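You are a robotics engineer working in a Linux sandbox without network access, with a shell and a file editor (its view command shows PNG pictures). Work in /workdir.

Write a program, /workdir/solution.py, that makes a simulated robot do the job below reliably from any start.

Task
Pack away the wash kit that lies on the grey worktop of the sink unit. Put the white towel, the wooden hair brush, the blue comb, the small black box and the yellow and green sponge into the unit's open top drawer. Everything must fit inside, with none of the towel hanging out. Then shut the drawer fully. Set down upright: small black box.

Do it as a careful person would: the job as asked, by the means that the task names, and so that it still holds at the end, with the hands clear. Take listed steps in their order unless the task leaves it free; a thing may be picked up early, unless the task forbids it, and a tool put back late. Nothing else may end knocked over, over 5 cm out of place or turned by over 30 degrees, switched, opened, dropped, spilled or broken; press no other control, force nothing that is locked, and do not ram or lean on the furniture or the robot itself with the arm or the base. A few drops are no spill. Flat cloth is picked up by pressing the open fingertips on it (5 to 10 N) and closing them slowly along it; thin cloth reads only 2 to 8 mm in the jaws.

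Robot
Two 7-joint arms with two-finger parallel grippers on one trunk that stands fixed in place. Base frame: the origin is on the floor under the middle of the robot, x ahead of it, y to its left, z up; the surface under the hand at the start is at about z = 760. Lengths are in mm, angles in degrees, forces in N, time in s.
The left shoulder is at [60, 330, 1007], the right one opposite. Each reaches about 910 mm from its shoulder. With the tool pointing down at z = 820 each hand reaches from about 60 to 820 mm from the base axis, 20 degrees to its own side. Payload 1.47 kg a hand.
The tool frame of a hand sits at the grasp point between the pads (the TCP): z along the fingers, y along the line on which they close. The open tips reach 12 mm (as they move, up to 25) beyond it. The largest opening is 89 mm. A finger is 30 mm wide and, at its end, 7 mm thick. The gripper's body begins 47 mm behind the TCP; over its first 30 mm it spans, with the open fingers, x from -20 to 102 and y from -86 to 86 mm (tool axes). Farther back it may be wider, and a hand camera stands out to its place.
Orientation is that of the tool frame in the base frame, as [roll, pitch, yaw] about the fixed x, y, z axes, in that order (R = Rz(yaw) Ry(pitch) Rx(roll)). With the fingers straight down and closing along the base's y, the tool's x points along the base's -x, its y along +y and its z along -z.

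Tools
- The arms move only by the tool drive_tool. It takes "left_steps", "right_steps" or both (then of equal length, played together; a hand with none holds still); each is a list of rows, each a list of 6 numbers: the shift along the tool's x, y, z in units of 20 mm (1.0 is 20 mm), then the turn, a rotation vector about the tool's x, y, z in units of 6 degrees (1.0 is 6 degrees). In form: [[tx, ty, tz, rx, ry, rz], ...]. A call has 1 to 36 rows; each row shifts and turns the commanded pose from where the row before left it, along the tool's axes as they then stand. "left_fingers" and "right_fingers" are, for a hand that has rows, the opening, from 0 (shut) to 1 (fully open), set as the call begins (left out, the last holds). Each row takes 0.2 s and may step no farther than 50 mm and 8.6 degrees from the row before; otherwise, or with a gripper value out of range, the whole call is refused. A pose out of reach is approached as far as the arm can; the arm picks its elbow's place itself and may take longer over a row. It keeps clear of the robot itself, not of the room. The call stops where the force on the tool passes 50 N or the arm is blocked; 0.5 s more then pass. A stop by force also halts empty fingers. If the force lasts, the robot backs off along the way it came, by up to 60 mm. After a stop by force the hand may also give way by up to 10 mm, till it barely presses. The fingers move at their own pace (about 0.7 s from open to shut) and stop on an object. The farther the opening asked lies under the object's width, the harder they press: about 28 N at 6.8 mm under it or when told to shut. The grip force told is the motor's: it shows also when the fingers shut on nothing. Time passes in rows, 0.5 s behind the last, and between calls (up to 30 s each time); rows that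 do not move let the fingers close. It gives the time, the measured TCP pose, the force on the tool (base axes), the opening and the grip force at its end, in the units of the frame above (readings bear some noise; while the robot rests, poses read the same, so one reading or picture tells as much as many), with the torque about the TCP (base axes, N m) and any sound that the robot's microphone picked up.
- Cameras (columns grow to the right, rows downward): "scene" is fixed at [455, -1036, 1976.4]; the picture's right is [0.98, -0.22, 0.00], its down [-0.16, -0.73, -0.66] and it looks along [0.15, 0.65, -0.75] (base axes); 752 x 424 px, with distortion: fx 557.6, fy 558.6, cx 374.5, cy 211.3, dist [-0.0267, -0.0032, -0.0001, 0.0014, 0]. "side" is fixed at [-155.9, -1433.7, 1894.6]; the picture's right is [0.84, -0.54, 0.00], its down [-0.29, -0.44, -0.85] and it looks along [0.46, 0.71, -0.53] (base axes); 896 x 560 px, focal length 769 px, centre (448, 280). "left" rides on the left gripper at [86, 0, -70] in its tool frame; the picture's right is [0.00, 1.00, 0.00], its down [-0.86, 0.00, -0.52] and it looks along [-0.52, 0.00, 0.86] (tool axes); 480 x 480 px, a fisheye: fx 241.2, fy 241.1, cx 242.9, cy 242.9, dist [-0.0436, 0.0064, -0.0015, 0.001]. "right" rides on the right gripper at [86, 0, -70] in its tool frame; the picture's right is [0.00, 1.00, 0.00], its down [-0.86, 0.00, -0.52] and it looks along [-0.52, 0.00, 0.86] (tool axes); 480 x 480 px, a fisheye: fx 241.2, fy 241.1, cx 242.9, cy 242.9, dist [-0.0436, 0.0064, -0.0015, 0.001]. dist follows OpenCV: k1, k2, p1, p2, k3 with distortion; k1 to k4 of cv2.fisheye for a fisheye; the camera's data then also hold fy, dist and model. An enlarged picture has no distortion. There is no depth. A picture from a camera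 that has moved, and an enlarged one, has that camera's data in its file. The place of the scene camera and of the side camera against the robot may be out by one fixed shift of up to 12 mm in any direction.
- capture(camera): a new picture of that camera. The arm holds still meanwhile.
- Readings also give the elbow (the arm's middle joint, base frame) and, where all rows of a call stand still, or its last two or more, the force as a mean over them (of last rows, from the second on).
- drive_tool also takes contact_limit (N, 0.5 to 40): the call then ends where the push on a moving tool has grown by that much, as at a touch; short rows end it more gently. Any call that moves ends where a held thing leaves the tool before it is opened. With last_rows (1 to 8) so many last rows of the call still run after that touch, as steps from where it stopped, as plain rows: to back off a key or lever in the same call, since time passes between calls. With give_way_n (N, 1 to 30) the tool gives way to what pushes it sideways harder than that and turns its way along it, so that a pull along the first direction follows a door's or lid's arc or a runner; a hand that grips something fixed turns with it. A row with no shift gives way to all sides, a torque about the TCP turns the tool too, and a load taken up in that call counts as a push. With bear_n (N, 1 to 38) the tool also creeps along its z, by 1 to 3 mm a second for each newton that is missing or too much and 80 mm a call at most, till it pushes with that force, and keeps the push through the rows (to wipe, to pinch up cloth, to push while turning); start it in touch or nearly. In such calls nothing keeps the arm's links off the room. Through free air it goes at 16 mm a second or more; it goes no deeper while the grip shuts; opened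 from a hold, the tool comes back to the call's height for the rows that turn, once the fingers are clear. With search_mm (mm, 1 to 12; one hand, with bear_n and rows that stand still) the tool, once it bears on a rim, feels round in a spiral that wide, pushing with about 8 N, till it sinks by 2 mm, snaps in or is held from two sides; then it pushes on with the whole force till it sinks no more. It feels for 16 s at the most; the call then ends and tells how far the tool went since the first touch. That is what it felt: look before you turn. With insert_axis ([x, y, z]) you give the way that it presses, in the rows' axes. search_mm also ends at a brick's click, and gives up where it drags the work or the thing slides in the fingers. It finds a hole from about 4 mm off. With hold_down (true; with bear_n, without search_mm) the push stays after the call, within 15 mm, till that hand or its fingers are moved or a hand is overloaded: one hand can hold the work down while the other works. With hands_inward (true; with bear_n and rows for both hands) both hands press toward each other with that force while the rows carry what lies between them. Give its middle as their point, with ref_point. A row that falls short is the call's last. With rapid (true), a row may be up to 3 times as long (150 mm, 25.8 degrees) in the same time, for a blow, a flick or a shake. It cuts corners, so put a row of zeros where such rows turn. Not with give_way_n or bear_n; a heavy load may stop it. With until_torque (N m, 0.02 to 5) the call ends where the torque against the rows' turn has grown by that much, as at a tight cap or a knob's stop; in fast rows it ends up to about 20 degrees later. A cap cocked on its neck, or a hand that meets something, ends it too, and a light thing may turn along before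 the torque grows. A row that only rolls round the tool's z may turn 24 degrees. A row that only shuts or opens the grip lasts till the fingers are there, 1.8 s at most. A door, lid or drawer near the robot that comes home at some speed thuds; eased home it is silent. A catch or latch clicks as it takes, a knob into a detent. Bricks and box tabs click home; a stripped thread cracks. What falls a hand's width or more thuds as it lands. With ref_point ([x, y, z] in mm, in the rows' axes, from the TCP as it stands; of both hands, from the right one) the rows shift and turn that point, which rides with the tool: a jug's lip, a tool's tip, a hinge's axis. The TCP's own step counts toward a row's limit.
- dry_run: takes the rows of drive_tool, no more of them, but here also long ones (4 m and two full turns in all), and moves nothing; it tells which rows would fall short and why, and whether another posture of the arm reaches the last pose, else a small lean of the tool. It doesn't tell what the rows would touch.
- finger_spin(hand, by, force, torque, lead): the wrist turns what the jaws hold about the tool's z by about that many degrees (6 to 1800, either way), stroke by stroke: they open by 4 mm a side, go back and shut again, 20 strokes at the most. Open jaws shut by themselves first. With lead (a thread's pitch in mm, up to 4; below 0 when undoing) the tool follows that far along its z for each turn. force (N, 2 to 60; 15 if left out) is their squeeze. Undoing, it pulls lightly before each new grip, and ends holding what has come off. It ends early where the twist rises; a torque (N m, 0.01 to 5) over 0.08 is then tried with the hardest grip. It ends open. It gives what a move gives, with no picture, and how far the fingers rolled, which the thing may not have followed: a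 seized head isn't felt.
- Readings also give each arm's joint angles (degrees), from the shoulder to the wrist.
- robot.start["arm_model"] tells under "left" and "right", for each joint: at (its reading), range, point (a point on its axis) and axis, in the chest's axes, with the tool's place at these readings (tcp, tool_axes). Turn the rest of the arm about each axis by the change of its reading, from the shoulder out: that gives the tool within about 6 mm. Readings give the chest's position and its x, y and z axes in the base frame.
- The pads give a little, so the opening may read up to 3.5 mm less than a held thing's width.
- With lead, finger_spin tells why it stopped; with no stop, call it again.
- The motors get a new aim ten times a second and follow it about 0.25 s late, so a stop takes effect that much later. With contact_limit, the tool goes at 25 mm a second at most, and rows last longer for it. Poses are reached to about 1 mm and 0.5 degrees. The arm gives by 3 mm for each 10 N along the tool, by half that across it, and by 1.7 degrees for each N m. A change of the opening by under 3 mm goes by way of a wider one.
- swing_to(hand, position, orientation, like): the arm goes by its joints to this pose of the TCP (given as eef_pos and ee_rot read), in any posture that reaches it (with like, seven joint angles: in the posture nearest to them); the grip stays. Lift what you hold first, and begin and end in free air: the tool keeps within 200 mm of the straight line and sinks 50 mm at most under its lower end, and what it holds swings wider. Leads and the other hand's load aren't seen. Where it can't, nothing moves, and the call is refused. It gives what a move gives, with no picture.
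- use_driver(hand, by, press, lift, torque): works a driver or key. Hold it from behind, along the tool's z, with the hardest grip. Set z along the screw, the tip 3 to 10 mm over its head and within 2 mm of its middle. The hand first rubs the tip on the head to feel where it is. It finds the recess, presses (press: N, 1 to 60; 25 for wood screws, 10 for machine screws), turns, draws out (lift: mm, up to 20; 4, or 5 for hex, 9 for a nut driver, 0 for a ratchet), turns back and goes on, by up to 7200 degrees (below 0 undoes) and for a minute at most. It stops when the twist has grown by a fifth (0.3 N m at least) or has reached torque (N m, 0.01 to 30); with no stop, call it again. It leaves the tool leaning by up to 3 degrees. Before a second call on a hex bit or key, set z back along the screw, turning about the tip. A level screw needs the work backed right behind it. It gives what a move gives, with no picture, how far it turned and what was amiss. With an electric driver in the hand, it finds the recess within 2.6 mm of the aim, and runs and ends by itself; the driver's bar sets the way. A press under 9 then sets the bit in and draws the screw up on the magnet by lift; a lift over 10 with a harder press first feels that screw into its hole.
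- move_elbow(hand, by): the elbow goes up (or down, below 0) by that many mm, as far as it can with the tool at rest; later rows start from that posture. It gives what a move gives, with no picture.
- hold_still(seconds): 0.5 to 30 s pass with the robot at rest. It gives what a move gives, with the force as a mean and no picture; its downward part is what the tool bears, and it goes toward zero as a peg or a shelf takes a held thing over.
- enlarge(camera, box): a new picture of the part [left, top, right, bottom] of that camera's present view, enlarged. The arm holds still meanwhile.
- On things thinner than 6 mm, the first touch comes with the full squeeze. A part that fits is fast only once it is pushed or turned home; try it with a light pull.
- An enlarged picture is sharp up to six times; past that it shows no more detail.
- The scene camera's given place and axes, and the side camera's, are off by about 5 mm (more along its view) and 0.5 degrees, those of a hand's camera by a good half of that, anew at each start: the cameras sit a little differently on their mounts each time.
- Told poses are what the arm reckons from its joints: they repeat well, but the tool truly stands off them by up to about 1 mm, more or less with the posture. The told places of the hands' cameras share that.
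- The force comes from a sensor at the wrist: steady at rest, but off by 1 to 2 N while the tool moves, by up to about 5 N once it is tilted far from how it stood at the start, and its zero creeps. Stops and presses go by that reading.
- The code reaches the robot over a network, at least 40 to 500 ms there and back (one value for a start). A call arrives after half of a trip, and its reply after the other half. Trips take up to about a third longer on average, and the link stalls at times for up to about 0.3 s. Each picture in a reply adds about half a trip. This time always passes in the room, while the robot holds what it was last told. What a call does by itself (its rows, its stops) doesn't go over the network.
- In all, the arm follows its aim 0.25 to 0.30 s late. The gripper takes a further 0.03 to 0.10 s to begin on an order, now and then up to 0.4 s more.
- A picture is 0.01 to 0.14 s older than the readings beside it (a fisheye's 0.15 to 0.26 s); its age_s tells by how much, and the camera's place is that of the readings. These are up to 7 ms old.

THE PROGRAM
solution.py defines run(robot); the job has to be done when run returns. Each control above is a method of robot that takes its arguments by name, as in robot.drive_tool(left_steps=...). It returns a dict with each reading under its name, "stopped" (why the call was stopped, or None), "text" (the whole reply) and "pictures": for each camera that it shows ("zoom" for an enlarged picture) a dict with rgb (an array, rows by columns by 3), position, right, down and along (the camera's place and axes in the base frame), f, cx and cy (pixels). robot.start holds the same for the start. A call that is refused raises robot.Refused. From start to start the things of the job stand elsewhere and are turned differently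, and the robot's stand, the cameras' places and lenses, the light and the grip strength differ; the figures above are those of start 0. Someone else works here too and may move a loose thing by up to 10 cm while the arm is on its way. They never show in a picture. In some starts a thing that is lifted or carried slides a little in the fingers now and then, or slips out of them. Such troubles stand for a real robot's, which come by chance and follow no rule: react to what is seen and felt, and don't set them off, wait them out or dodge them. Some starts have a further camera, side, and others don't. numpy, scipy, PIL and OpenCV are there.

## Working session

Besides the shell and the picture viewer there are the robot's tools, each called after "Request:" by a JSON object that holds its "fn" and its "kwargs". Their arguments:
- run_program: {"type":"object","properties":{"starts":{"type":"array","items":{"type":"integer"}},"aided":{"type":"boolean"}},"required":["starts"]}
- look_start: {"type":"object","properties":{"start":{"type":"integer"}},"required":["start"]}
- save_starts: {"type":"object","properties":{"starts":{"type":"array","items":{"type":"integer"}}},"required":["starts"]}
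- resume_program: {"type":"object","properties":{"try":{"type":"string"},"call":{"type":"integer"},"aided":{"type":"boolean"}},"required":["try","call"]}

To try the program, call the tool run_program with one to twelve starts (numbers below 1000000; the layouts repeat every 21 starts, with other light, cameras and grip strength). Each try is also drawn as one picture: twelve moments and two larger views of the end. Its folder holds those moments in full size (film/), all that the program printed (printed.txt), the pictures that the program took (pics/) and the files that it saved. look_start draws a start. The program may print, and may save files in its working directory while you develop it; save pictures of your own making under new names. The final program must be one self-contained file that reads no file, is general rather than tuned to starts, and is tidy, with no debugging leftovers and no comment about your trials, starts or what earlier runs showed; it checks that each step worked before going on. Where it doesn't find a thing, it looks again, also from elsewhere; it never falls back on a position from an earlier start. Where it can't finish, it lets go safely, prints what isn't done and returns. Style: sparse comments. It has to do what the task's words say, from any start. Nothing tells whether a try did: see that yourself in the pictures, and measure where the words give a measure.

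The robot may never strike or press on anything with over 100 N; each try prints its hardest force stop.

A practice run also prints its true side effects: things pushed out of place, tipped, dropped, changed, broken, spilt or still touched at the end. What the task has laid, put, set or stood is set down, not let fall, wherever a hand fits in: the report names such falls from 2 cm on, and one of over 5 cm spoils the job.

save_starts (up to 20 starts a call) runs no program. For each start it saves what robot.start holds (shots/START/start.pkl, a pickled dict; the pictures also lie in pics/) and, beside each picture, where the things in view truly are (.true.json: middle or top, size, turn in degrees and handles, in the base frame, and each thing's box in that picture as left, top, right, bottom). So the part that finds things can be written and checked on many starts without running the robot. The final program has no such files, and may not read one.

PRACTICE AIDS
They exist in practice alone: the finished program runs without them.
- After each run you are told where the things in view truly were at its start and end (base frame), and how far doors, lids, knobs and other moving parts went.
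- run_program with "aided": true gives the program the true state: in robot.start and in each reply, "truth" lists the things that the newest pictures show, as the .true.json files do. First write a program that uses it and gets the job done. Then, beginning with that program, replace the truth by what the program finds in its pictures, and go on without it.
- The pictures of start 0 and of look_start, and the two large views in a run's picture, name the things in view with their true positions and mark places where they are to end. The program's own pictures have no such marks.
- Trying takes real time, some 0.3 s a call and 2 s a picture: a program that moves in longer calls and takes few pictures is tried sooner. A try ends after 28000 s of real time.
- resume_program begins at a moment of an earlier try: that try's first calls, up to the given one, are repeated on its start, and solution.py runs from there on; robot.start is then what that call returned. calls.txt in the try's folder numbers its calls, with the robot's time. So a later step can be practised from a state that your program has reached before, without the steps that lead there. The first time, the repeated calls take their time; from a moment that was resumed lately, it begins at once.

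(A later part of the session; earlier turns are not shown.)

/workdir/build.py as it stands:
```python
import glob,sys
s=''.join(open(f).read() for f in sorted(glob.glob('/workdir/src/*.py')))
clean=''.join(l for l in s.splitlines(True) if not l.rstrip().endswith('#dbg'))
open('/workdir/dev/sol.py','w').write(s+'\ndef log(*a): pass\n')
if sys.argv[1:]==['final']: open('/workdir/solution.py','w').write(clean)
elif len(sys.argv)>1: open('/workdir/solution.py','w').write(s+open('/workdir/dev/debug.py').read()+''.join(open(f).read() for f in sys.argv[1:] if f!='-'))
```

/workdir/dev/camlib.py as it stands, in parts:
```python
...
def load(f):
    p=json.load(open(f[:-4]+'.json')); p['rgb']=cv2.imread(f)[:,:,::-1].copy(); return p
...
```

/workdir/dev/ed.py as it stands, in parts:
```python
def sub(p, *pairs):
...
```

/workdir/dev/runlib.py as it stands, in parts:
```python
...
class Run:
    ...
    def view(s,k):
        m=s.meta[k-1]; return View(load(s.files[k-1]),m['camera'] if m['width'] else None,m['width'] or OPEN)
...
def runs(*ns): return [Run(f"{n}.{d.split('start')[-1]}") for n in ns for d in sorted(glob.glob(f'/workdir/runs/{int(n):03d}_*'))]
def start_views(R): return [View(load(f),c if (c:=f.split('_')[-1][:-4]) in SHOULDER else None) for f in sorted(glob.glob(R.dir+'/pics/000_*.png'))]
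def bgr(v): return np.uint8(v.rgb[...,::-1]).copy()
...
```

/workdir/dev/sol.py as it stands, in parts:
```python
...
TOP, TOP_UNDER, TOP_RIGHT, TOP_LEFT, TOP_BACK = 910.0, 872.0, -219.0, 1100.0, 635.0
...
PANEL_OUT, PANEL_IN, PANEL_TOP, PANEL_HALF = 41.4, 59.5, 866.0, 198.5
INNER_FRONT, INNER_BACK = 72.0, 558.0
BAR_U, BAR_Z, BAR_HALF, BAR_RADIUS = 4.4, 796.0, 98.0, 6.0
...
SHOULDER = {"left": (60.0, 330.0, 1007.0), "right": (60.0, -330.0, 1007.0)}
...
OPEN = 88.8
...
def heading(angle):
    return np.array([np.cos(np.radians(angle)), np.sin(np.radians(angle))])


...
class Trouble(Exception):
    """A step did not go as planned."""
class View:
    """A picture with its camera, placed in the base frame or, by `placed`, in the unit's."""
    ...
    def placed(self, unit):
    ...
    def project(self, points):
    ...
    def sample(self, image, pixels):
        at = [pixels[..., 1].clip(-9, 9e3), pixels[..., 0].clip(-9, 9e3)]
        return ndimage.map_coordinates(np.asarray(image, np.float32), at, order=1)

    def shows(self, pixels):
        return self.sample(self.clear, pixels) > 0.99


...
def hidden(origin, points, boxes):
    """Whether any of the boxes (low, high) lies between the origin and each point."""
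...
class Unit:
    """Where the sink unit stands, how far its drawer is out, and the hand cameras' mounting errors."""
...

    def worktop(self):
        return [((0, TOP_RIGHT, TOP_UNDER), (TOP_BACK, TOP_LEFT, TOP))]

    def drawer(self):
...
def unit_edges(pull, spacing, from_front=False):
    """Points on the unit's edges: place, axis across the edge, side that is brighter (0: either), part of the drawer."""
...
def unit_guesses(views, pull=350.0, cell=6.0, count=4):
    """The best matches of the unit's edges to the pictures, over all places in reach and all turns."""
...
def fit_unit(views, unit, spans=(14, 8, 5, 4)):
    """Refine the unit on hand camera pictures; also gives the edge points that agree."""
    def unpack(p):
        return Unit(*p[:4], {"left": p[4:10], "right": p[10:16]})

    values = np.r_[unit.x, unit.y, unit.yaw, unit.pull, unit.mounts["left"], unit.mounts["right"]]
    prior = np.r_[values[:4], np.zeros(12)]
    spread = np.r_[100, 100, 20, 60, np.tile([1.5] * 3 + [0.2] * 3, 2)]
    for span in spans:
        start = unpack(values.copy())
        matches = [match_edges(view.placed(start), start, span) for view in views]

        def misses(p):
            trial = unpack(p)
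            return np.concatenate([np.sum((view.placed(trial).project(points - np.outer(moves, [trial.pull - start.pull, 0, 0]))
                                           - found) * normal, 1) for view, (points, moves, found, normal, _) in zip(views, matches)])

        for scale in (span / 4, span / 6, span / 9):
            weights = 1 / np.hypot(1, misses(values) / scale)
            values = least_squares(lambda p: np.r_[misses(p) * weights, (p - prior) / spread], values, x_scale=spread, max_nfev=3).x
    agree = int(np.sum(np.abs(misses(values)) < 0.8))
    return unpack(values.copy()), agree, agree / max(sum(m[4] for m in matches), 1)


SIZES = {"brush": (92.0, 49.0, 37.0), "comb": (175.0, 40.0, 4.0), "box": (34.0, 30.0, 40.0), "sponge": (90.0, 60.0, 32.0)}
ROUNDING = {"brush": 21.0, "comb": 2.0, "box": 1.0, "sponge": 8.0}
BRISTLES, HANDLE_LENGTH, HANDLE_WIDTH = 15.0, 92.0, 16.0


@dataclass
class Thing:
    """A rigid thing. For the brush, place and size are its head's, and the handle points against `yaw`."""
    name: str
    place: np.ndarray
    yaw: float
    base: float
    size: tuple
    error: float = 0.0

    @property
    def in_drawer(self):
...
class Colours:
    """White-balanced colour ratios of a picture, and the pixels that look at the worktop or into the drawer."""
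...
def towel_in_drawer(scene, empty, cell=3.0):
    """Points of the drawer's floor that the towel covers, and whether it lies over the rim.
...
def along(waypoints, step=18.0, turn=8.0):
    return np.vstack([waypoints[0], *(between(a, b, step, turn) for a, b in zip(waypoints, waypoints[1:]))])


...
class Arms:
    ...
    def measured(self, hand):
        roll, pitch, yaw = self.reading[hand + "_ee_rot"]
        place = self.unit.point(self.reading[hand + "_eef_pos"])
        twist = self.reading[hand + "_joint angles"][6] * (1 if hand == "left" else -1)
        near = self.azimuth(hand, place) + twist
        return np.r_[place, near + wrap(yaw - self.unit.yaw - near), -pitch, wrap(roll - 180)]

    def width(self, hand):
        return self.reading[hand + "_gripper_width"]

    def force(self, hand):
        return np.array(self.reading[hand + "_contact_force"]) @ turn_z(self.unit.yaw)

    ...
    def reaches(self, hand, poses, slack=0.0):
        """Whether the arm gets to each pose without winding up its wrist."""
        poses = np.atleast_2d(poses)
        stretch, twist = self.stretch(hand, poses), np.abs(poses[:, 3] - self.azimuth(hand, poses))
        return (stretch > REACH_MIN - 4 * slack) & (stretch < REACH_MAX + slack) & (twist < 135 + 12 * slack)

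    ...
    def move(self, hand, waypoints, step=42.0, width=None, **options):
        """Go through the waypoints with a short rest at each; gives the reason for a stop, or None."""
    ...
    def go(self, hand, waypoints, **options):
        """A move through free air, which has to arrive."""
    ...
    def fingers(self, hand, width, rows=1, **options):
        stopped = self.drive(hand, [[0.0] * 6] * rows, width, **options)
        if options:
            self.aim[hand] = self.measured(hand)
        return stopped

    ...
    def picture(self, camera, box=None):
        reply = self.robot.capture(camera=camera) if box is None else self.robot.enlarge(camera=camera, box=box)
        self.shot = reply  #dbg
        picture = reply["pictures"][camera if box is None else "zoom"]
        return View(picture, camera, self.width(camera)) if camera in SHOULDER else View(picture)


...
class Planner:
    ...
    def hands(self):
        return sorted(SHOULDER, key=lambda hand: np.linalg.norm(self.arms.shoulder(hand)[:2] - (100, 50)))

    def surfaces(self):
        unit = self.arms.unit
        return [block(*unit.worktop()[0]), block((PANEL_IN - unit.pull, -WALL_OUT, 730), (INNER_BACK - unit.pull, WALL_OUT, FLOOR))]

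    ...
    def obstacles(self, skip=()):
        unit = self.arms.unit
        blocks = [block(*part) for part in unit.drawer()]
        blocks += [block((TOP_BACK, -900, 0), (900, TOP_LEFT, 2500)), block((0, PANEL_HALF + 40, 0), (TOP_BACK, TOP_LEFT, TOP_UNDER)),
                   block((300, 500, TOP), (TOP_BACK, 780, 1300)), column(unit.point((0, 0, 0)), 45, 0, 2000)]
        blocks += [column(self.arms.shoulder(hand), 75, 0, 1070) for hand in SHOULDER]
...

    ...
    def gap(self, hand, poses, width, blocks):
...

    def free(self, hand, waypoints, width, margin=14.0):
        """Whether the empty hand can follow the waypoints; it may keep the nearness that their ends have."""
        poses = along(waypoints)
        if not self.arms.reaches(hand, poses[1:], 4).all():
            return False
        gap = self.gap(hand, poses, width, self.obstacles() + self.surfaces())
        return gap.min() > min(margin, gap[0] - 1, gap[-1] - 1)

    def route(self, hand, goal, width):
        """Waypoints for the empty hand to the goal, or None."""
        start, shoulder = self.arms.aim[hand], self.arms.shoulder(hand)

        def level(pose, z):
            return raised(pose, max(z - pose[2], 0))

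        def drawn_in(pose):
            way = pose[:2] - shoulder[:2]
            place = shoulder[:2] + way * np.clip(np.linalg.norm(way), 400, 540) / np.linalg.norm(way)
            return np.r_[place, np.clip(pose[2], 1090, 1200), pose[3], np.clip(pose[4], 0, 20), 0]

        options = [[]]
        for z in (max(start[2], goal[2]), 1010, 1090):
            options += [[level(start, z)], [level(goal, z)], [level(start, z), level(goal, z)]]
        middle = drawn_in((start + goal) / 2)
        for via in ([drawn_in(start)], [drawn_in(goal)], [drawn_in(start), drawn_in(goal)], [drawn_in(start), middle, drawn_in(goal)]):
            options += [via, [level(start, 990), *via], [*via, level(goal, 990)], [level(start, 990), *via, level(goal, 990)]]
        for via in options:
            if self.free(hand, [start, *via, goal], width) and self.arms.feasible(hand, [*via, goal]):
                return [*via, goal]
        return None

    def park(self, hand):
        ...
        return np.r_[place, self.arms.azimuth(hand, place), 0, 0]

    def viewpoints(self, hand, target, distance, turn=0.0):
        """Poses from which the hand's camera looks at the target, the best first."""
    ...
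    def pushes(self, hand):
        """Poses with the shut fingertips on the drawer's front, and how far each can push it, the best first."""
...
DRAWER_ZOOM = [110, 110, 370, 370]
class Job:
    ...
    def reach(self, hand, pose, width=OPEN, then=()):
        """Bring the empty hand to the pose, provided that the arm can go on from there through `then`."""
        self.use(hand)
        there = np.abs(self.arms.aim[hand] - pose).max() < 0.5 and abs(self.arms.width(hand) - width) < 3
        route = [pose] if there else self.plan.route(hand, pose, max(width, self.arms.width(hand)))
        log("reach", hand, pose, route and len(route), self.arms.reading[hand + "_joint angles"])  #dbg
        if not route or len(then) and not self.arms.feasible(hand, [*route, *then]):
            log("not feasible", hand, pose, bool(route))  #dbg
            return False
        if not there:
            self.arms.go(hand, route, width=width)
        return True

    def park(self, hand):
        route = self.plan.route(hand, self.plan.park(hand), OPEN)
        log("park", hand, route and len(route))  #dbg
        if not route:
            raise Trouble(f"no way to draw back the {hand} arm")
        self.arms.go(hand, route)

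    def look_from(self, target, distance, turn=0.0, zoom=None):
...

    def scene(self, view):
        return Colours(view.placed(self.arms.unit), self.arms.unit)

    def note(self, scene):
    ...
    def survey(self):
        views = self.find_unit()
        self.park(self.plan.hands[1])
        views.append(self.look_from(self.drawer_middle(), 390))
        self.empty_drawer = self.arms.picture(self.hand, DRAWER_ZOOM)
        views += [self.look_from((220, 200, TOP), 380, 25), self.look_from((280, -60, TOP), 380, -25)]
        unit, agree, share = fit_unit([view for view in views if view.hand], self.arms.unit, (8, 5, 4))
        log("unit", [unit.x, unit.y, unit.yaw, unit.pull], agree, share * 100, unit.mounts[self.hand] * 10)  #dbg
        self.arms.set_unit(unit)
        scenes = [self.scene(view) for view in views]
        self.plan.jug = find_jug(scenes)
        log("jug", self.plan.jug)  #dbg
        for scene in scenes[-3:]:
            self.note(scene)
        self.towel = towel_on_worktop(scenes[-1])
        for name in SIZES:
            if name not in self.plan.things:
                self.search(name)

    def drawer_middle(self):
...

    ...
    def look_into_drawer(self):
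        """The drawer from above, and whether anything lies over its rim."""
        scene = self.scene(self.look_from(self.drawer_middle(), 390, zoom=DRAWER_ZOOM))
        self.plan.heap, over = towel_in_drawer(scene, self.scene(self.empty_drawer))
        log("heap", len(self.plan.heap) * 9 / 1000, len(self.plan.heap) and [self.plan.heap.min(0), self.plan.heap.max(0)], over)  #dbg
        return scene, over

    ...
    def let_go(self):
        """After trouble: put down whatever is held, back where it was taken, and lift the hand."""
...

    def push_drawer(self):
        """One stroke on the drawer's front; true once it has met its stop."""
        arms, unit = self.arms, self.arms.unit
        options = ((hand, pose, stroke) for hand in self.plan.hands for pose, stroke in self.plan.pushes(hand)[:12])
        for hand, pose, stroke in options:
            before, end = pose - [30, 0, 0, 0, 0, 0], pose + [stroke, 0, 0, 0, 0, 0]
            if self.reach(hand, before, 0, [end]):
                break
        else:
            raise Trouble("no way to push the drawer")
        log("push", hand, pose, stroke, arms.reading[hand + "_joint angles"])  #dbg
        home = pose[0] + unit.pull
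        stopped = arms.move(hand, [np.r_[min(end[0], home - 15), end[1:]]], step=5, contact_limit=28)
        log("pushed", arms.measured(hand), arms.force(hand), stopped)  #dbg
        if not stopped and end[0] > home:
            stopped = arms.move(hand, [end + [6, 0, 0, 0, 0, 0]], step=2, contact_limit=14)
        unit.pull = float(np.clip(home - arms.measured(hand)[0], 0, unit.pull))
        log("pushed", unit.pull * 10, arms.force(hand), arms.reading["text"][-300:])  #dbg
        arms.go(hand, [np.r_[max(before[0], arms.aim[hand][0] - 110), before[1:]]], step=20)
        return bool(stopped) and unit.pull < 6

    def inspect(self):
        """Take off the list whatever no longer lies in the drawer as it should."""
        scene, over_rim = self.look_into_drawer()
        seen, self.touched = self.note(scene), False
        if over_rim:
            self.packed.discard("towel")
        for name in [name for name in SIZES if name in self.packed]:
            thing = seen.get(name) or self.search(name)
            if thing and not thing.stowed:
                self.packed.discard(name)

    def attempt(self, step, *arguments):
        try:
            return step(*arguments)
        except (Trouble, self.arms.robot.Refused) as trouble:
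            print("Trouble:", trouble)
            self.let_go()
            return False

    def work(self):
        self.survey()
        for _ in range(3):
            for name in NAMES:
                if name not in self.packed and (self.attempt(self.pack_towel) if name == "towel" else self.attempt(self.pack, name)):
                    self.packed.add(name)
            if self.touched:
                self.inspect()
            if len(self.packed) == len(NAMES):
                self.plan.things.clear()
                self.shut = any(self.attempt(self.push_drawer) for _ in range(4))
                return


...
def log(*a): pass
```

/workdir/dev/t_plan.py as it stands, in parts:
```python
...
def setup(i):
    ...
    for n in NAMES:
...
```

```bash
cd /workdir/dev && head -8 ../runs/025_start108/log.txt | cut -c1-200; grep -n " unit " ../runs/025_start108/log.txt; cat > /tmp/t.py <<'E'
from runlib import *
import json
d='/workdir/runs/024_start110/pics/'
def V(f):
    c=f.split('_')[-1][:-4]
    return View(load(f),'left',OPEN)
sv=[View(load(f),c if (c:=f.split('_')[-1][:-4]) in SHOULDER else None) for f in sorted(glob.glob(d+'000_*.png'))]
u=max((fit_unit([v for v in sv if v.hand],g) for g in unit_guesses(sv)),key=lambda f:f[1])[0]
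u,a,s=fit_unit([v for v in sv if v.hand]+[V(d+f) for f in ('009_left.png','013_left.png','017_left.png')],u,(8,5,4))
print(u,a,s)
for f in sorted(glob.glob(d+'*.png')):
    if '/000' in f: continue
    v=V(f).placed(u)
    best=[]
    for pull in np.arange(330,420,1.0):
        uu=replace(u,pull=pull)
        pts,ac,br,mv=unit_edges(pull,10)
        k=mv>0; pts,br=pts[k],br[k]
        a,b=v.project(pts+[1.5,0,0]),v.project(pts-[1.5,0,0])
        ok=v.shows(a)&v.shows(b)&~hidden(v.origin,pts,uu.worktop()+uu.drawer()[:4])
        best.append((((v.sample(v.log,a)-v.sample(v.log,b))*br).clip(-.1,.1)[ok].sum(),pull,ok.sum()))
    print(f[-14:],np.round(max(best),1),np.round(v.origin))
E
PYTHONPATH=. python3 /tmp/t.py
```

```text
  0.0 unit (481 617 90 341) 301 83
  0.0 park right 1
 15.9 drive 31 (-1177 168 1178 -132 -0.1 -0.3) (0.2 0.0 0.1) (-20 -23 -15 104 -6.4 99 6.9) (-936 490 1296) 
 17.1 elbow (-60 -26 27 94 12 109 149) (-44 -23 18 94 7.2 108 155)
 17.1 reach left (-147 35 1066 -70 31 0.0) 1 (-44 -23 18 94 7.2 108 155)
 22.4 drive 23 (-147 35 1066 -70 31 0.3) (0.4 -0.1 0.9) (-6.9 -37 -11 145 -12 41 9.4) (-293 556 1272) 
 22.4 reach left (182 199 1186 1.5 31 0.0) 1 (-6.9 -37 -11 145 -12 41 9.4)
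 25.8 drive 11 (183 199 1185 1.5 31 -0.2) (0.2 -0.3 0.1) (-39 -12 -17 104 -23 63 41) (-281 439 1304) 
1:  0.0 unit (481 617 90 341) 301 83
11: 28.7 unit (481 617 90 341) 526 78 (2.2 21 -13 2.3 -0.2 -1.7)Traceback (most recent call last):
  File "/tmp/t.py", line 1, in <module>
    from runlib import *
  File "/workdir/dev/runlib.py", line 1, in <module>
    from sol import *
  File "/workdir/dev/sol.py", line 14, in <module>
    import cv2
ModuleNotFoundError: No module named 'cv2'
```

```bash
cd /workdir/dev && echo $PYTHONPATH; PYTHONPATH=.:$PYTHONPATH python3 /tmp/t.py; for f in ../runs/0{1[5-9],2*}_*/log.txt; do echo "$(echo $f | cut -d/ -f3) $(grep ' unit ' $f | cut -c7-110 | tr '\n' '|')"; done
```

```text
Unit(x=np.float64(608.6531160401881), y=np.float64(72.10358656403235), yaw=np.float64(45.02954475019538), pull=np.float64(353.18749090779494), mounts={'left': array([-0.86264798,  1.80460182, -5.69104789,  0.24131322, -0.30123871,
        0.03054385]), 'right': array([-0.94485512,  1.73813753,  2.32243402,  0.19686483,  0.01751476,
       -0.0389974 ])}) 603 0.75
s/009_left.png [  6.2 355.   63. ] [-141.    3. 1176.]
s/010_zoom.png [  6.4 352.   64. ] [-141.    3. 1176.]
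s/013_left.png [  0. 419.   0.] [ 218.  202. 1296.]
s/017_left.png [  8. 353.  80.] [ 264.    8. 1290.]
s/022_left.png [  0. 419.   0.] [ 288.  -81. 1142.]
s/046_left.png [  0.8 354.    8. ] [ 194.  -30. 1309.]
s/049_zoom.png [  6.3 355.   63. ] [-139.    2. 1176.]
s/065_zoom.png [  6.3 354.   63. ] [-139.    2. 1176.]
s/069_left.png [ 10.1 350.  101. ] [  52. -145. 1132.]
s/079_left.png [  3.9 353.   39. ] [  65. -152. 1032.]
s/089_left.png [  8.4 354.   84. ] [-218.  -79.  983.]
s/094_left.png [  4.7 350.   47. ] [ 311.   36. 1125.]
s/102_left.png [2.00e-01 3.52e+02 2.00e+00] [ 317.   29. 1025.]
s/112_left.png [  0. 419.   0.] [ 108.   12. 1126.]
s/117_left.png [  3. 350.  38.] [  64.   14. 1096.]
s/123_left.png [  0. 419.   0.] [ 64.  14. 995.]
s/132_left.png [  3.9 354.   39. ] [-94. -57. 960.]
s/136_left.png [  8.1 348.   81. ] [ 160.    4. 1117.]
s/137_zoom.png [  0. 419.   0.] [ 160.    4. 1117.]
s/145_left.png [  3.5 351.   35. ] [ 161.    3. 1016.]
s/155_left.png [  4.7 353.   48. ] [-192.   13.  967.]
s/156_zoom.png [  0. 419.   0.] [-192.   13.  966.]
s/160_left.png [  0. 419.   0.] [ 200.  363. 1110.]
s/168_left.png [  0. 419.   0.] [ 201.  363. 1010.]
s/177_left.png [  3.9 353.   39. ] [-114.    8.  963.]
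s/181_zoom.png [  6.4 355.   64. ] [-139.    3. 1175.]
s/184_left.png [  5.9 350.   59. ] [ 182.  123. 1274.]
s/187_left.png [  6.4 354.   64. ] [-140.    3. 1115.]
s/190_left.png [  0.5 352.    5. ] [ 301.  223. 1194.]
s/195_left.png [  0. 419.   0.] [ 279.  -58. 1216.]
s/198_left.png [  2.6 349.   27. ] [  91.  253. 1175.]
s/201_left.png [  9.8 354.   98. ] [  91.  -57. 1176.]
s/204_left.png [  3.2 353.   32. ] [-141.    5. 1086.]
016_start0 unit (575 -381 0.0 349) 344 76|unit (577 -382 -0.2 351) 577 79 (-3.6 22 -39 2.2 1.7 -2.3)|
016_start12 unit (572 -381 -0.0 349) 383 79|unit (577 -381 -0.1 350) 595 77 (1.2 34 28 -0.4 -0.0 -0.2)|
016_start4 unit (606 65 45 349) 416 91|unit (604 69 45 351) 706 86 (40 7.2 -24 -1.2 1.4 -5.2)|
019_start43 unit (606 66 45 351) 399 88|unit (606 69 45 351) 712 88 (31 -14 9.8 -1.2 -4.2 -1.4)|
019_start45 unit (483 625 90 351) 298 84|unit (480 627 90 352) 528 83 (20 -10 -9.7 -1.6 -0.6 -0.1)|
019_start50 unit (605 65 45 351) 329 81|unit (606 68 45 351) 617 81 (33 -17 71 -0.3 -0.8 1.9)|
019_start53 unit (604 65 45 350) 411 88|unit (607 67 45 351) 720 87 (7.7 6.5 34 2.7 -2.3 0.5)|
019_start55 unit (625 -383 -0.3 351) 341 79|unit (628 -380 -0.0 352) 575 81 (32 -1.3 17 0.4 -1.5 2.4)|
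019_start59 unit (605 70 45 349) 418 93|unit (606 68 45 350) 725 89 (11 18 3.2 0.3 -0.1 -0.0)|
020_start44 unit (604 69 45 351) 351 78|unit (605 70 45 351) 633 78 (4.8 -1.6 51 0.8 1.7 -1.9)|
020_start55 unit (625 -383 -0.3 351) 341 79|unit (628 -379 0.0 352) 578 81 (35 -1.7 16 0.3 -1.2 3.0)|
021_start60 unit (602 66 45 350) 388 89|unit (606 68 45 351) 699 86 (14 9.9 25 2.6 -2.2 -3.0)|
021_start61 unit (622 -381 0.3 349) 289 73|unit (627 -379 0.0 350) 417 63 (5.4 19 29 2.4 -1.3 0.3)|
022_start60 unit (602 66 45 350) 388 89|unit (606 68 45 351) 712 88 (17 16 25 2.3 -2.2 -3.9)|
022_start61 unit (622 -381 0.3 349) 289 73|unit (625 -379 0.2 348) 393 59 (6.8 20 35 1.6 -1.1 1.4)|
022_start66 unit (479 641 90 366) 325 85|unit (480 642 90 365) 551 78 (22 17 19 1.6 -3.4 -0.7)|
023_start53 unit (604 65 45 350) 411 88|unit (607 67 45 351) 698 84 (8.5 5.2 32 3.6 -2.6 -0.9)|
023_start65 unit (606 67 45 350) 424 90|unit (606 69 45 351) 726 87 (-2.8 11 -43 1.0 0.0 -4.1)|
023_start68 unit (605 66 45 350) 418 88|unit (608 69 45 351) 728 86 (-0.5 14 -11 3.3 -2.7 1.2)|
023_start69 unit (603 67 45 350) 392 84|unit (605 69 45 351) 715 85 (14 16 4.2 3.0 0.6 -0.1)|
023_start70 unit (605 68 45 350) 422 89|unit (607 69 45 351) 742 88 (-8.9 -1.1 -35 1.1 -1.7 -2.1)|
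023_start72 unit (604 66 45 350) 419 91|unit (607 70 45 351) 726 87 (0.4 11 -33 2.3 -0.8 0.2)|
023_start73 unit (603 67 45 350) 404 87|unit (607 69 45 351) 684 82 (-4.3 -15 32 2.4 0.4 0.3)|
023_start75 unit (575 -382 0.0 351) 379 86|unit (579 -381 -0.1 352) 599 83 (4.0 2.8 26 0.5 2.6 -0.7)|
023_start77 unit (608 64 45 350) 388 87|unit (607 68 45 350) 652 82 (29 -13 21 -0.1 -0.7 -1.4)|
023_start78 unit (604 67 45 351) 398 86|unit (608 70 45 351) 669 81 (-18 -15 57 -2.0 0.5 1.8)|
023_start79 unit (605 66 45 350) 401 88|unit (607 69 45 351) 701 85 (-9.8 0.3 -3.2 2.0 -0.8 3.2)|
023_start82 unit (626 -383 -0.1 350) 383 78|unit (628 -381 -0.1 351) 587 76 (22 2.7 36 -0.0 -0.4 1.4)|
025_start108 unit (481 617 90 341) 301 83|unit (481 617 90 341) 526 78 (2.2 21 -13 2.3 -0.2 -1.7)|
025_start110 unit (606 70 45 352) 317 75|unit (608 72 45 353) 606 75 (-9.8 19 -56 2.7 -3.0 -0.6)|
```

```bash
cd /workdir/dev && sed -n 1,40p t_plan.py; cat ../runs/024_start110/pics/204_left.json; cat ed.py
```

```text
from sol import *
import pickle,json,sys,time
from camlib import truth
from t_things import true_unit,true_thing,NAMES
J=json.load(open('jugs.json'))
class Fake:
    Refused=Exception
    def __init__(s,i): s.start=pickle.load(open(f'../shots/{i}/start.pkl','rb'))
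    def dry_run(s,**k): return {'text':'ok'}
def setup(i):
    U=true_unit(i);T=truth(i); A=Arms(Fake(i)); A.set_unit(U); P=Planner(A); P.jug=np.array(J[str(i)][:2])
    for n in NAMES:
        p,y=true_thing(T,n,U); P.things[n]=Thing(n,p,y,TOP,SIZES[n])
    return A,P
def f(p): return '('+' '.join('%.0f'%x for x in p)+')'
def pack(A,P,out):
    ok=True
    for n in NAMES:
        fetched=False
        for k in range(4):
            t=time.time(); m=next(P.moves(P.things[n],k<2),None)
            if not m: out.append(f'   {n} NO MOVE {f(P.things[n].place)} {P.things[n].yaw:.0f} {time.time()-t:.1f}s'); ok=False; break
            r=P.route(m.hand,m.hover,m.opening)
            out.append(f'   {n} {m.hand} {f(m.grasp[:5])} o{m.opening:.0f} s{A.stretch(m.hand,m.grasp)[0]:.0f} j{P.gap(m.hand,m.grasp,m.opening,P.jug_blocks())[0]:.0f} h{m.path[0][2]-m.grasp[2]:.0f} n{len(m.path)} d{m.depth:.0f} -> {f(m.path[-1][:5])} s{A.stretch(m.hand,m.path[-1])[0]:.0f} {"" if m.goal.in_drawer else "FETCH"} route {len(r) if r else "NONE"} {time.time()-t:.1f}s')
            P.things[n]=m.goal; A.aim[m.hand]=m.path[-2]+[0,0,60,0,0,0]; fetched=True
            if m.goal.in_drawer: break
    return ok
if __name__=='__main__':
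  for i in map(int,sys.argv[1:]):
    A,P=setup(i); out=[]
    print(i,[ (h,len(P.route(h,P.park(h),OPEN) or [])) for h in P.hands],[f(next(P.viewpoints(P.hands[0],t,d,o),[])) for t,d,o in (((-130,0,780),390,0),((220,200,910),380,20),((280,-60,910),380,-20))])
    A.aim[P.hands[0]]=next(P.viewpoints(P.hands[0],(-130,0,780),390))
    pack(A,P,out); print('\n'.join(out))
{"position": [507.6, -25.2, 1080.6], "right": [0.1069, -0.9942, 0.0007], "down": [-0.9942, -0.1069, -0.0054], "along": [0.0055, -0.0, -1.0], "f": 241.2, "cx": 242.9, "cy": 242.9, "fy": 241.1, "dist": [-0.0436, 0.0064, -0.0015, 0.001], "model": "fisheye", "age_s": 0.236}def sub(p, *pairs):
    import glob
    p=glob.glob('/workdir/src/'+p+'*')[0]; s=open(p).read()
    for a,b in pairs:
        if isinstance(a,tuple):
            i=s.index(a[0]); j=s.index(a[1],i) if a[1] else len(s); s=s[:i]+b+s[j:]
        else:
            assert s.count(a)==1, (s.count(a),a)
            s=s.replace(a,b)
    open(p,'w').write(s)
```

```bash
cd /workdir/dev && cat > /tmp/t.py <<'E'
from t_plan import *
A,P=setup(5); U=A.unit; U.pull=353
start=next(P.viewpoints('left',np.array(((72-353)/2,0,780.)),300,45)); print(f(start))
A.aim['left']=start; P.things.clear()
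pose,stroke=P.pushes('left')[0]; before=pose-[30,0,0,0,0,0]
r=P.route('left',before,OPEN); print([f(p) for p in r])
poses=along([start,*r]); B=P.obstacles()+P.surfaces()
print(np.round(P.gap('left',poses,OPEN,B))); print(np.round(P.gap('left',poses,0,B)))
E
PYTHONPATH=.:$PYTHONPATH python3 /tmp/t.py
cat > /tmp/t2.py <<'E'
from runlib import *
import time
for R in [Run(n) for n in ('25.108','22.66','19.45','25.110','22.61','16.0','23.82','23.78')]:
    sv=start_views(R); u0=Unit(*R.meta[0]['unit'])
    views=[v for v in sv if v.hand]+[R.view(k) for k in (1,3,4)]
    out=[]
    for du in (-20,-10,0,10,20):
        t=time.time(); xy=np.array([u0.x,u0.y])+du*heading(u0.yaw)
        u,a,s=fit_unit(views,replace(u0,x=xy[0],y=xy[1],pull=u0.pull+du),(8,5,4))
        out.append('%d:(%.0f %.0f %.1f %.0f) %d'%(du,u.x,u.y,u.yaw,u.pull,a))
    print(R.name,' | '.join(out),'%.1fs'%(time.time()-t))
E
PYTHONPATH=.:$PYTHONPATH python3 /tmp/t2.py
```

```text
(-170 24 976 -39 31 0)
['(-360 0 858 -90 0 30)']
[43. 43. 43. 43. 43. 40. 29. 19. 16. 23. 32. 19. 11.  5.]
[43. 43. 43. 43. 43. 43. 43. 27. 12.  1. -5.  1. 16. 30.]
25.108 -20:(481 603 89.7 327) 509 | -10:(481 603 89.7 327) 522 | 0:(481 617 89.7 341) 526 | 10:(481 627 89.7 351) 605 | 20:(481 637 89.7 361) 528 0.3s
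22.66 -20:(480 628 89.8 352) 597 | -10:(480 628 89.8 352) 598 | 0:(480 642 89.8 365) 551 | 10:(480 648 89.8 371) 543 | 20:(480 661 89.9 385) 544 0.2s
19.45 -20:(480 608 89.8 332) 461 | -10:(480 616 89.8 341) 454 | 0:(480 627 89.8 352) 528 | 10:(480 627 89.8 352) 530 | 20:(481 646 89.8 371) 514 0.2s
25.110 -20:(594 58 45.0 334) 545 | -10:(607 70 45.0 351) 620 | 0:(608 72 44.9 353) 606 | 10:(609 72 45.0 353) 612 | 20:(621 84 45.0 371) 586 0.2s
22.61 -20:(601 -379 0.3 324) 343 | -10:(607 -379 0.3 330) 354 | 0:(625 -379 0.2 348) 393 | 10:(629 -379 0.2 351) 479 | 20:(642 -379 0.2 365) 370 0.2s
16.0 -20:(558 -382 -0.2 332) 424 | -10:(566 -382 -0.2 340) 419 | 0:(577 -382 -0.2 351) 577 | 10:(577 -382 -0.2 351) 570 | 20:(598 -382 -0.1 371) 504 0.2s
23.82 -20:(609 -381 -0.0 332) 427 | -10:(618 -381 -0.0 342) 436 | 0:(628 -381 -0.1 351) 587 | 10:(628 -381 -0.1 352) 560 | 20:(649 -381 -0.0 372) 495 0.2s
23.78 -20:(592 54 45.0 329) 537 | -10:(600 62 45.0 339) 540 | 0:(608 70 45.0 351) 669 | 10:(608 70 45.0 351) 673 | 20:(622 84 45.2 373) 518 0.2s
```

```bash
cd /workdir/dev && cat > /tmp/e.py <<'E'
from ed import sub
sub('30',
("""    def worktop(self):
""","""    def shifted(self, by):
        \"\"\"The unit that much farther back, with the drawer's front where it was.\"\"\"
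        x, y = [self.x, self.y] + by * heading(self.yaw)
        return replace(self, x=x, y=y, pull=self.pull + by)

    def worktop(self):
"""),
("""    return unpack(values.copy()), agree, agree / max(sum(m[4] for m in matches), 1)
""","""    return unpack(values.copy()), agree, agree / max(sum(m[4] for m in matches), 1)


def drawer_pull(view, unit, span):
    \"\"\"How far the drawer is out: the known value, unless the picture clearly shows its front elsewhere within `span`.\"\"\"
    points, _, bright, moves = unit_edges(0, 10)
    points, bright = points[moves > 0], bright[moves > 0]
    shifts = np.arange(-span, span + 1.0)
    lines = points - np.outer(unit.pull + shifts, [1, 0, 0])[:, None]
    inner, outer = (view.project(lines + [side, 0, 0]) for side in (1.5, -1.5))
    seen = view.shows(inner) & view.shows(outer) & ~hidden(view.origin, lines, unit.worktop())
    seen &= ~hidden(view.origin + [unit.pull, 0, 0], points, unit.shifted(-unit.pull).drawer()[:4]) & (lines[..., 0] < -10)
    step = ((view.sample(view.log, inner) - view.sample(view.log, outer)) * bright).clip(-0.1, 0.1) * seen
    score = ndimage.gaussian_filter1d(step.sum(1), 1.0) * ((unit.pull + shifts) < PULL_MAX)
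    best = np.argmax(score)
    clear = score[best] > max(0.07 * seen[best].sum(), 4.5) and score[np.abs(shifts) < 6].max() < 0.6 * score[best]
    log("pull", unit.pull, shifts[best], score[best], seen[best].sum(), score[np.abs(shifts) < 6].max()) if clear else 0  #dbg
    return unit.pull + shifts[best] * clear
"""))
sub('10',("INNER_FRONT, INNER_BACK = 72.0, 558.0","INNER_FRONT, INNER_BACK, PULL_MAX = 72.0, 558.0, 480.0"))
sub('60',
(("    def free(self, hand, waypoints","    def route("),'''    def free(self, hand, waypoints, width, margin=14.0):
        """Whether the empty hand can follow the waypoints while it takes this opening; their ends may lie nearer to things."""
        poses = along(waypoints)
        if not self.arms.reaches(hand, poses[1:], 4).all():
            return False
        ramp = 4.0 * np.arange(len(poses)) - 1
        for opening in (width, self.arms.width(hand)):
            gap = self.gap(hand, poses, opening, self.obstacles() + self.surfaces())
            least = np.clip(min(gap[0], gap[-1]) - 1, 5, margin)
            if np.any(gap < np.minimum(gap[0] + ramp, gap[-1] + ramp[::-1]).clip(None, least)):
                return False
        return True

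'''))
sub('70',
("self.plan.route(hand, pose, max(width, self.arms.width(hand)))","self.plan.route(hand, pose, width)"),
("route = self.plan.route(hand, self.plan.park(hand), OPEN)","route = self.plan.route(hand, self.plan.park(hand), self.arms.width(hand))"),
("""        self.empty_drawer = self.arms.picture(self.hand, DRAWER_ZOOM)
""","""        empty_drawer = self.arms.picture(self.hand, DRAWER_ZOOM)
"""),
("""        unit, agree, share = fit_unit([view for view in views if view.hand], self.arms.unit, (8, 5, 4))
""","""        near = [view for view in views if view.hand]
        fits = [fit_unit(near, self.arms.unit.shifted(by), (8, 5, 4)) for by in range(-24, 25, 8)]
        unit, agree, share = max(fits, key=lambda fit: fit[1])
"""),
("""        scenes = [self.scene(view) for view in views]
""","""        self.empty_drawer, *scenes = [self.scene(view) for view in [empty_drawer, *views]]
"""),
("towel_in_drawer(scene, self.scene(self.empty_drawer))","towel_in_drawer(scene, self.empty_drawer)"),
("""    def scene(self, view):
        return Colours(view.placed(self.arms.unit), self.arms.unit)
""","""    def scene(self, view, drawer_play=80):
        view = view.placed(self.arms.unit)
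        if view.hand:
            self.set_pull(drawer_pull(view, self.arms.unit, drawer_play))
        return Colours(view, self.arms.unit)

    def set_pull(self, pull):
        shift = np.array([self.arms.unit.pull - pull, 0])
        self.arms.unit = replace(self.arms.unit, pull=pull)
        self.plan.heap = self.plan.heap + shift
        for name, thing in self.plan.things.items():
            self.plan.things[name] = replace(thing, place=thing.place + shift * thing.in_drawer)
"""),
(("    def push_drawer(self):","    def inspect(self):"),'''    def push_drawer(self):
        """One stroke on the drawer's front; true once it has met its stop."""
        arms, pull = self.arms, self.arms.unit.pull
        arms.fingers(self.hand, 0)
        options = ((hand, pose, stroke) for hand in self.plan.hands for pose, stroke in self.plan.pushes(hand)[:12])
        for hand, pose, stroke in options:
            before, end = pose - [30, 0, 0, 0, 0, 0], pose + [stroke, 0, 0, 0, 0, 0]
            if self.reach(hand, before, 0, [end]):
                break
        else:
            raise Trouble("no way to push the drawer")
        log("push", hand, pose, stroke, arms.reading[hand + "_joint angles"])  #dbg
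        home = pose[0] + pull
        stopped = arms.move(hand, [np.r_[min(end[0], home - 15), end[1:]]], step=5, contact_limit=28)
        log("pushed", arms.measured(hand), arms.force(hand), stopped)  #dbg
        if not stopped and end[0] > home:
            stopped = arms.move(hand, [end + [16, 0, 0, 0, 0, 0]], step=2, contact_limit=14)
        clicked = "click" in arms.reading["text"]
        self.set_pull(float(np.clip(home - arms.measured(hand)[0], 0, pull)))
        log("pushed", arms.unit.pull * 10, arms.force(hand), stopped and stopped[:40], clicked)  #dbg
        arms.go(hand, [np.r_[max(before[0], arms.aim[hand][0] - 110), before[1:]]], step=20)
        return bool(stopped or clicked) and arms.unit.pull < (12 if clicked else 5)

    def shut_drawer(self):
        self.plan.things.clear()
        for _ in range(5):
            shut = self.attempt(self.push_drawer)
            if shut:
                return True
            if shut is None and self.arms.unit.pull > 100:
                self.scene(self.look_from(self.drawer_middle(), 390), drawer_play=300)
        return False

'''),
("""            self.let_go()
            return False
""","""            self.let_go()
            return None
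"""),
("""                self.plan.things.clear()
                self.shut = any(self.attempt(self.push_drawer) for _ in range(4))
""","""                self.shut = self.shut_drawer()
"""),
)
E
PYTHONPATH=. python3 /tmp/e.py && cd .. && python3 build.py && cd dev && cat > /tmp/t.py <<'E'
from runlib import *
import sol,time
hits=[]
sol.log=lambda *a: hits.append(a)
n=0;found=0;bad=0;tot=0;T=0
for R in runs(19,21,22,23,25):
    for k in range(1,len(R)+1):
        if not R.meta[k-1]['width']: continue
        u=R.unit(k); v=R.view(k).placed(u); n+=1
        hits.clear(); t=time.time(); p=drawer_pull(v,u,300); T+=time.time()-t
        if p!=u.pull: print('false',R.name,k,hits)
        for d in (-40,15):
            p=drawer_pull(v,replace(u,pull=u.pull+d),80); tot+=1
            if abs(p-u.pull)<5: found+=1
            elif p!=u.pull+d: bad+=1; print('bad',R.name,k,d,p-u.pull)
print(n,found,tot,bad,T/n)
E
PYTHONPATH=.:$PYTHONPATH python3 /tmp/t.py
```

```text
bad 23.79 14 -40 -5.0
bad 23.79 14 15 -5.0
bad 25.108 24 -40 6.0
bad 25.108 28 -40 6.0
937 597 1874 4 0.028926231054511625
```

```bash
cd /workdir/dev && ./L 23.73 230 | sed -n 12,50p
```

```text
 42.2 lower -0.2 (0.4 -0.2 0.9) 62 stopped in row 9 (left hand): the force on the tool changed by as much
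 51.3 pinched (283 -75 942 -53 30 0.0) 51 (0.5 0.1 7.6)
 65.5 towel carried (-69 0.8 814 0.1 35 -0.1) 48 (-0.4 -0.2 1.5) None
 72.2 towel left 0.0
 75.0 heap 19 ((-191 -58) (22 68)) False
 84.9 lower 0.0 (-0.4 -0.0 -0.2) 56 
 90.3 tucked (-34 23 790 0.2 50 0.2) (0.4 0.1 -0.8) None
 96.3 heap 13 ((-92 -58) (52 71)) False
101.1 seen#10 brush(144 88 387) e2.4 d(-2 -1 1) | comb(106 230 88) e1.7 d(-0 -1 -1) | sponge(288 171 6.1) e3.0 d(-2 0 1)
103.1 move brush (136 83 941 27 0.0 0.0) 75 12 (-191 -86 791 -90 0.0 0.0) 5
108.4 approach stopped (0.9 0.1 23 0.1 -0.0 -0.4) (-0.8 0.6 1.2)
110.4 seen#11 comb(106 230 89) e1.6 d(-1 -0 -0) | sponge(288 172 6.6) e3.0 d(-2 1 2)
115.2 seen#12 brush(157 33 389) e3.2 d(0 -2 -3) | box(294 338 77) e4.1 d(2 1 -2) | sponge(291 171 4.1) e1.6 d(2 0 -1)
120.7 seen#13 brush(155 34 33) e2.3 d(-2 -1 1) | comb(106 229 269) e3.0 d(-1 -1 -0) | sponge(288 172 6.9) e3.1 d(-2 1 2)
127.9 move brush (147 28 941 -147 0.0 0.0) 75 12 (-191 -14 791 -90 0.0 0.0) 5
136.8 grip brush (-0.9 1.1 -0.1 0.1 -0.0 0.0) 49 28 (-0.2 0.1 -0.3)
142.5 carried (-191 -13 908 -90 -0.1 -0.1) 49 28 (-0.2 0.4 -1.3) None
142.5 held brush (-1.6 0.1 -0.7) tilt 0
145.1 lower 77 (-0.6 -0.1 -0.5) 0.0 stopped in row 11 (left hand): the held thing left the tool; the comma
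148.3 seen#16 brush(-227 36 92) e2.5 d(1 -3 3)
148.3 no move brush
155.1 seen#17 box(294 337 77) e3.8 d(1 0 -2) | sponge(291 171 3.9) e1.6 d(1 1 -1)
159.9 seen#18 brush(-221 34 92) e3.7 d(7 -5 3)
159.9 no move brush
166.7 seen#19 comb(109 229 89) e1.5 d(3 -1 -0) | box(295 337 76) e1.7 d(2 -0 -3) | sponge(289 171 5.6) e1.8 d(-0 -0 1)
170.7 move comb (109 229 934 -91 0.0 0.0) 66 12 (28 40 934 -0.0 0.0 0.0) 4
179.4 lower -1.2 (-0.1 0.1 0.8) 66 stopped in row 8 (left hand): the force on the tool changed by as much
182.3 grip comb (0.0 0.1 0.3 0.0 -0.0 0.2) 40 28 (-0.1 0.2 0.0)
187.1 carried (28 41 946 -0.2 -0.1 -0.1) 40 28 (-0.3 0.3 -0.1) None
187.1 held comb (0.1 -0.3 0.2) tilt 0
189.5 lower 0.4 (-0.2 0.1 1.0) 40 stopped in row 9 (left hand): the force on the tool changed by as much
192.6 seen#22 comb(28 41 -0.2) e1.5 d(0 1 -0)
194.9 seen#23 brush(-232 37 95) e2.6 d(-3 -2 6) | comb(28 41 180) e1.4 d(0 1 -0)
194.9 move comb (-24 41 920 -0.3 0.0 0.0) 66 26 (-123 0.7 784 -90 0.0 0.0) 5
206.3 grip comb (0.3 0.5 -0.1 0.1 -0.1 -0.1) 40 27 (-0.4 0.2 0.1)
211.7 carried (-122 0.7 902 -90 -0.2 0.0) 40 28 (0.0 0.0 -0.1) None
211.7 held comb (-1.5 -0.3 -0.7) tilt 0
219.2 lower -0.2 (-0.2 0.1 1.0) 40 stopped in row 8 (left hand): the force on the tool changed by as much
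222.2 seen#26 brush(-231 39 94) e2.9 d(-2 -0 5) | comb(-120 -51 -90) e1.3 d(2 -1 -0)
```

```bash
cd /workdir/dev && cat > /tmp/e.py <<'E'
from ed import sub
sub('70',("[self.scene(view) for view in [empty_drawer, *views]]","[self.scene(view, drawer_play=0) for view in [empty_drawer, *views]]"))
E
PYTHONPATH=. python3 /tmp/e.py && cd .. && python3 build.py && cd dev && python3 t_plan.py $(seq 0 20) > /tmp/o.txt; grep -c . /tmp/o.txt; grep -E "NONE|NO MOVE" /tmp/o.txt; grep -E "^[0-9]" /tmp/o.txt | cut -c1-60 | head -30
cat > /tmp/t.py <<'E'
from t_plan import *
for i in (0,5,3,13,19):
    A,P=setup(i); U=A.unit; h=P.hands[0]; P.things.clear()
    A.reading=dict(A.reading); A.reading[h+'_gripper_width']=0.0
    dm=((72-350)/2,0,780.)
    spots=[(dm,390,0),((180, 120, TOP), 360, 0), (dm, 330, 0), ((300, 220, TOP), 280, -25), ((280, -60, TOP), 300, 25),((90, 250, TOP), 260, 25), ((90, -60, TOP), 260, -25), (dm, 300, 45)]
    for pull in (350,400,300):
        U.pull=pull; ps=P.pushes(h)[:3]; out=[]
        for t,d,o in spots:
            A.aim[h]=next(P.viewpoints(h,np.array(t,float),d,o))
            out.append(''.join(str(len(P.route(h,p-[30,0,0,0,0,0],0) or [])) for p,s in ps))
        print(i,pull,out,[(f(p),round(s)) for p,s in ps[:1]])
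    U.pull=350; p,s=P.pushes(h)[0]; A.aim[h]=p+[s-110,0,0,0,0,0]; U.pull=350-s
    print('  second',[(f(q),len(P.route(h,q-[30,0,0,0,0,0],0) or [])) for q,s in P.pushes(h)[:4]])
E
PYTHONPATH=.:$PYTHONPATH python3 /tmp/t.py
```

```text
138
0 [('right', 1), ('left', 1)] ['(-167 5 1066 -7 31 0)', '(18
1 [('left', 1), ('right', 1)] ['(-135 37 1066 -83 31 0)', '(
2 [('left', 1), ('right', 1)] ['(-135 37 1066 -83 31 0)', '(
3 [('left', 1), ('right', 1)] ['(-144 35 1066 -68 31 0)', '(
4 [('left', 1), ('right', 1)] ['(-135 37 1066 -83 31 0)', '(
5 [('left', 1), ('right', 1)] ['(-135 37 1066 -83 31 0)', '(
6 [('left', 1), ('right', 1)] ['(-135 37 1066 -83 31 0)', '(
7 [('left', 1), ('right', 1)] ['(-135 37 1066 -83 31 0)', '(
8 [('left', 1), ('right', 1)] ['(-135 37 1066 -83 31 0)', '(
9 [('left', 1), ('right', 1)] ['(-135 37 1066 -83 31 0)', '(
10 [('left', 1), ('right', 1)] ['(-135 37 1066 -83 31 0)', '
11 [('left', 1), ('right', 1)] ['(-135 37 1066 -83 31 0)', '
12 [('right', 1), ('left', 1)] ['(-167 5 1066 -7 31 0)', '(1
13 [('right', 1), ('left', 1)] ['(-167 4 1066 -7 31 0)', '(1
14 [('left', 1), ('right', 1)] ['(-135 37 1066 -83 31 0)', '
15 [('left', 1), ('right', 1)] ['(-135 37 1066 -83 31 0)', '
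16 [('left', 1), ('right', 1)] ['(-135 37 1066 -83 31 0)', '
17 [('left', 1), ('right', 1)] ['(-135 37 1066 -83 31 0)', '
18 [('left', 1), ('right', 1)] ['(-135 37 1066 -83 31 0)', '
19 [('right', 1), ('left', 1)] ['(-167 4 1066 -7 31 0)', '(1
20 [('left', 1), ('right', 1)] ['(-135 37 1066 -83 31 0)', '
0 350 ['222', '222', '222', '322', '222', '222', '222', '222'] [('(-335 -140 790 30 75 0)', 358)]
0 400 ['222', '222', '232', '232', '222', '222', '232', '222'] [('(-383 -165 858 -30 15 30)', 289)]
0 300 ['222', '222', '222', '222', '222', '222', '222', '222'] [('(-285 -140 790 30 75 0)', 308)]
  second [('(21 140 825 0 60 0)', 0), ('(21 165 825 0 60 0)', 2), ('(21 -140 825 0 60 0)', 1), ('(21 -165 825 0 60 0)', 1)]
5 350 ['222', '222', '222', '222', '222', '222', '222', '222'] [('(-327 0 858 -90 0 30)', 252)]
5 400 ['222', '222', '222', '222', '222', '222', '222', '222'] [('(-380 0 858 -120 0 30)', 289)]
5 300 ['222', '222', '222', '222', '222', '222', '222', '222'] [('(-277 0 858 -90 0 30)', 216)]
  second [('(-83 140 790 -30 75 0)', 2), ('(-83 140 825 -30 75 0)', 1), ('(-85 140 825 0 60 0)', 1), ('(-83 -140 825 -30 75 0)', 1)]
3 350 ['222', '222', '222', '222', '222', '222', '222', '222'] [('(-333 0 858 -30 30 0)', 252)]
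3 400 ['222', '222', '222', '222', '222', '222', '222', '222'] [('(-383 0 858 -30 30 0)', 328)]
3 300 ['222', '222', '222', '222', '222', '222', '222', '222'] [('(-283 0 858 -30 30 0)', 216)]
  second [('(-83 -140 825 -30 75 0)', 1), ('(-83 -165 825 -30 75 0)', 1), ('(-85 -140 825 0 60 0)', 1), ('(-84 140 790 0 75 0)', 2)]
13 350 ['222', '222', '332', '222', '222', '222', '222', '222'] [('(-335 -140 790 30 75 0)', 358)]
13 400 ['222', '222', '223', '222', '222', '222', '222', '222'] [('(-386 -140 790 30 60 0)', 368)]
13 300 ['222', '222', '222', '222', '222', '222', '222', '222'] [('(-283 -165 858 30 30 0)', 216)]
  second [('(21 140 825 0 60 0)', 0), ('(21 165 825 0 60 0)', 2), ('(21 -140 825 0 60 0)', 1), ('(21 -165 825 0 60 0)', 1)]
19 350 ['222', '222', '332', '222', '222', '222', '222', '222'] [('(-335 -140 790 30 75 0)', 358)]
19 400 ['222', '222', '223', '222', '222', '222', '222', '222'] [('(-386 -140 790 30 60 0)', 368)]
19 300 ['222', '222', '222', '222', '222', '222', '222', '222'] [('(-283 -165 858 30 30 0)', 216)]
  second [('(21 140 825 0 60 0)', 0), ('(21 165 825 0 60 0)', 2), ('(21 -140 825 0 60 0)', 1), ('(21 -165 825 0 60 0)', 1)]
```

```bash
cd /workdir && python3 build.py - && python3 -m py_compile solution.py
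```

```text
(no output)
```

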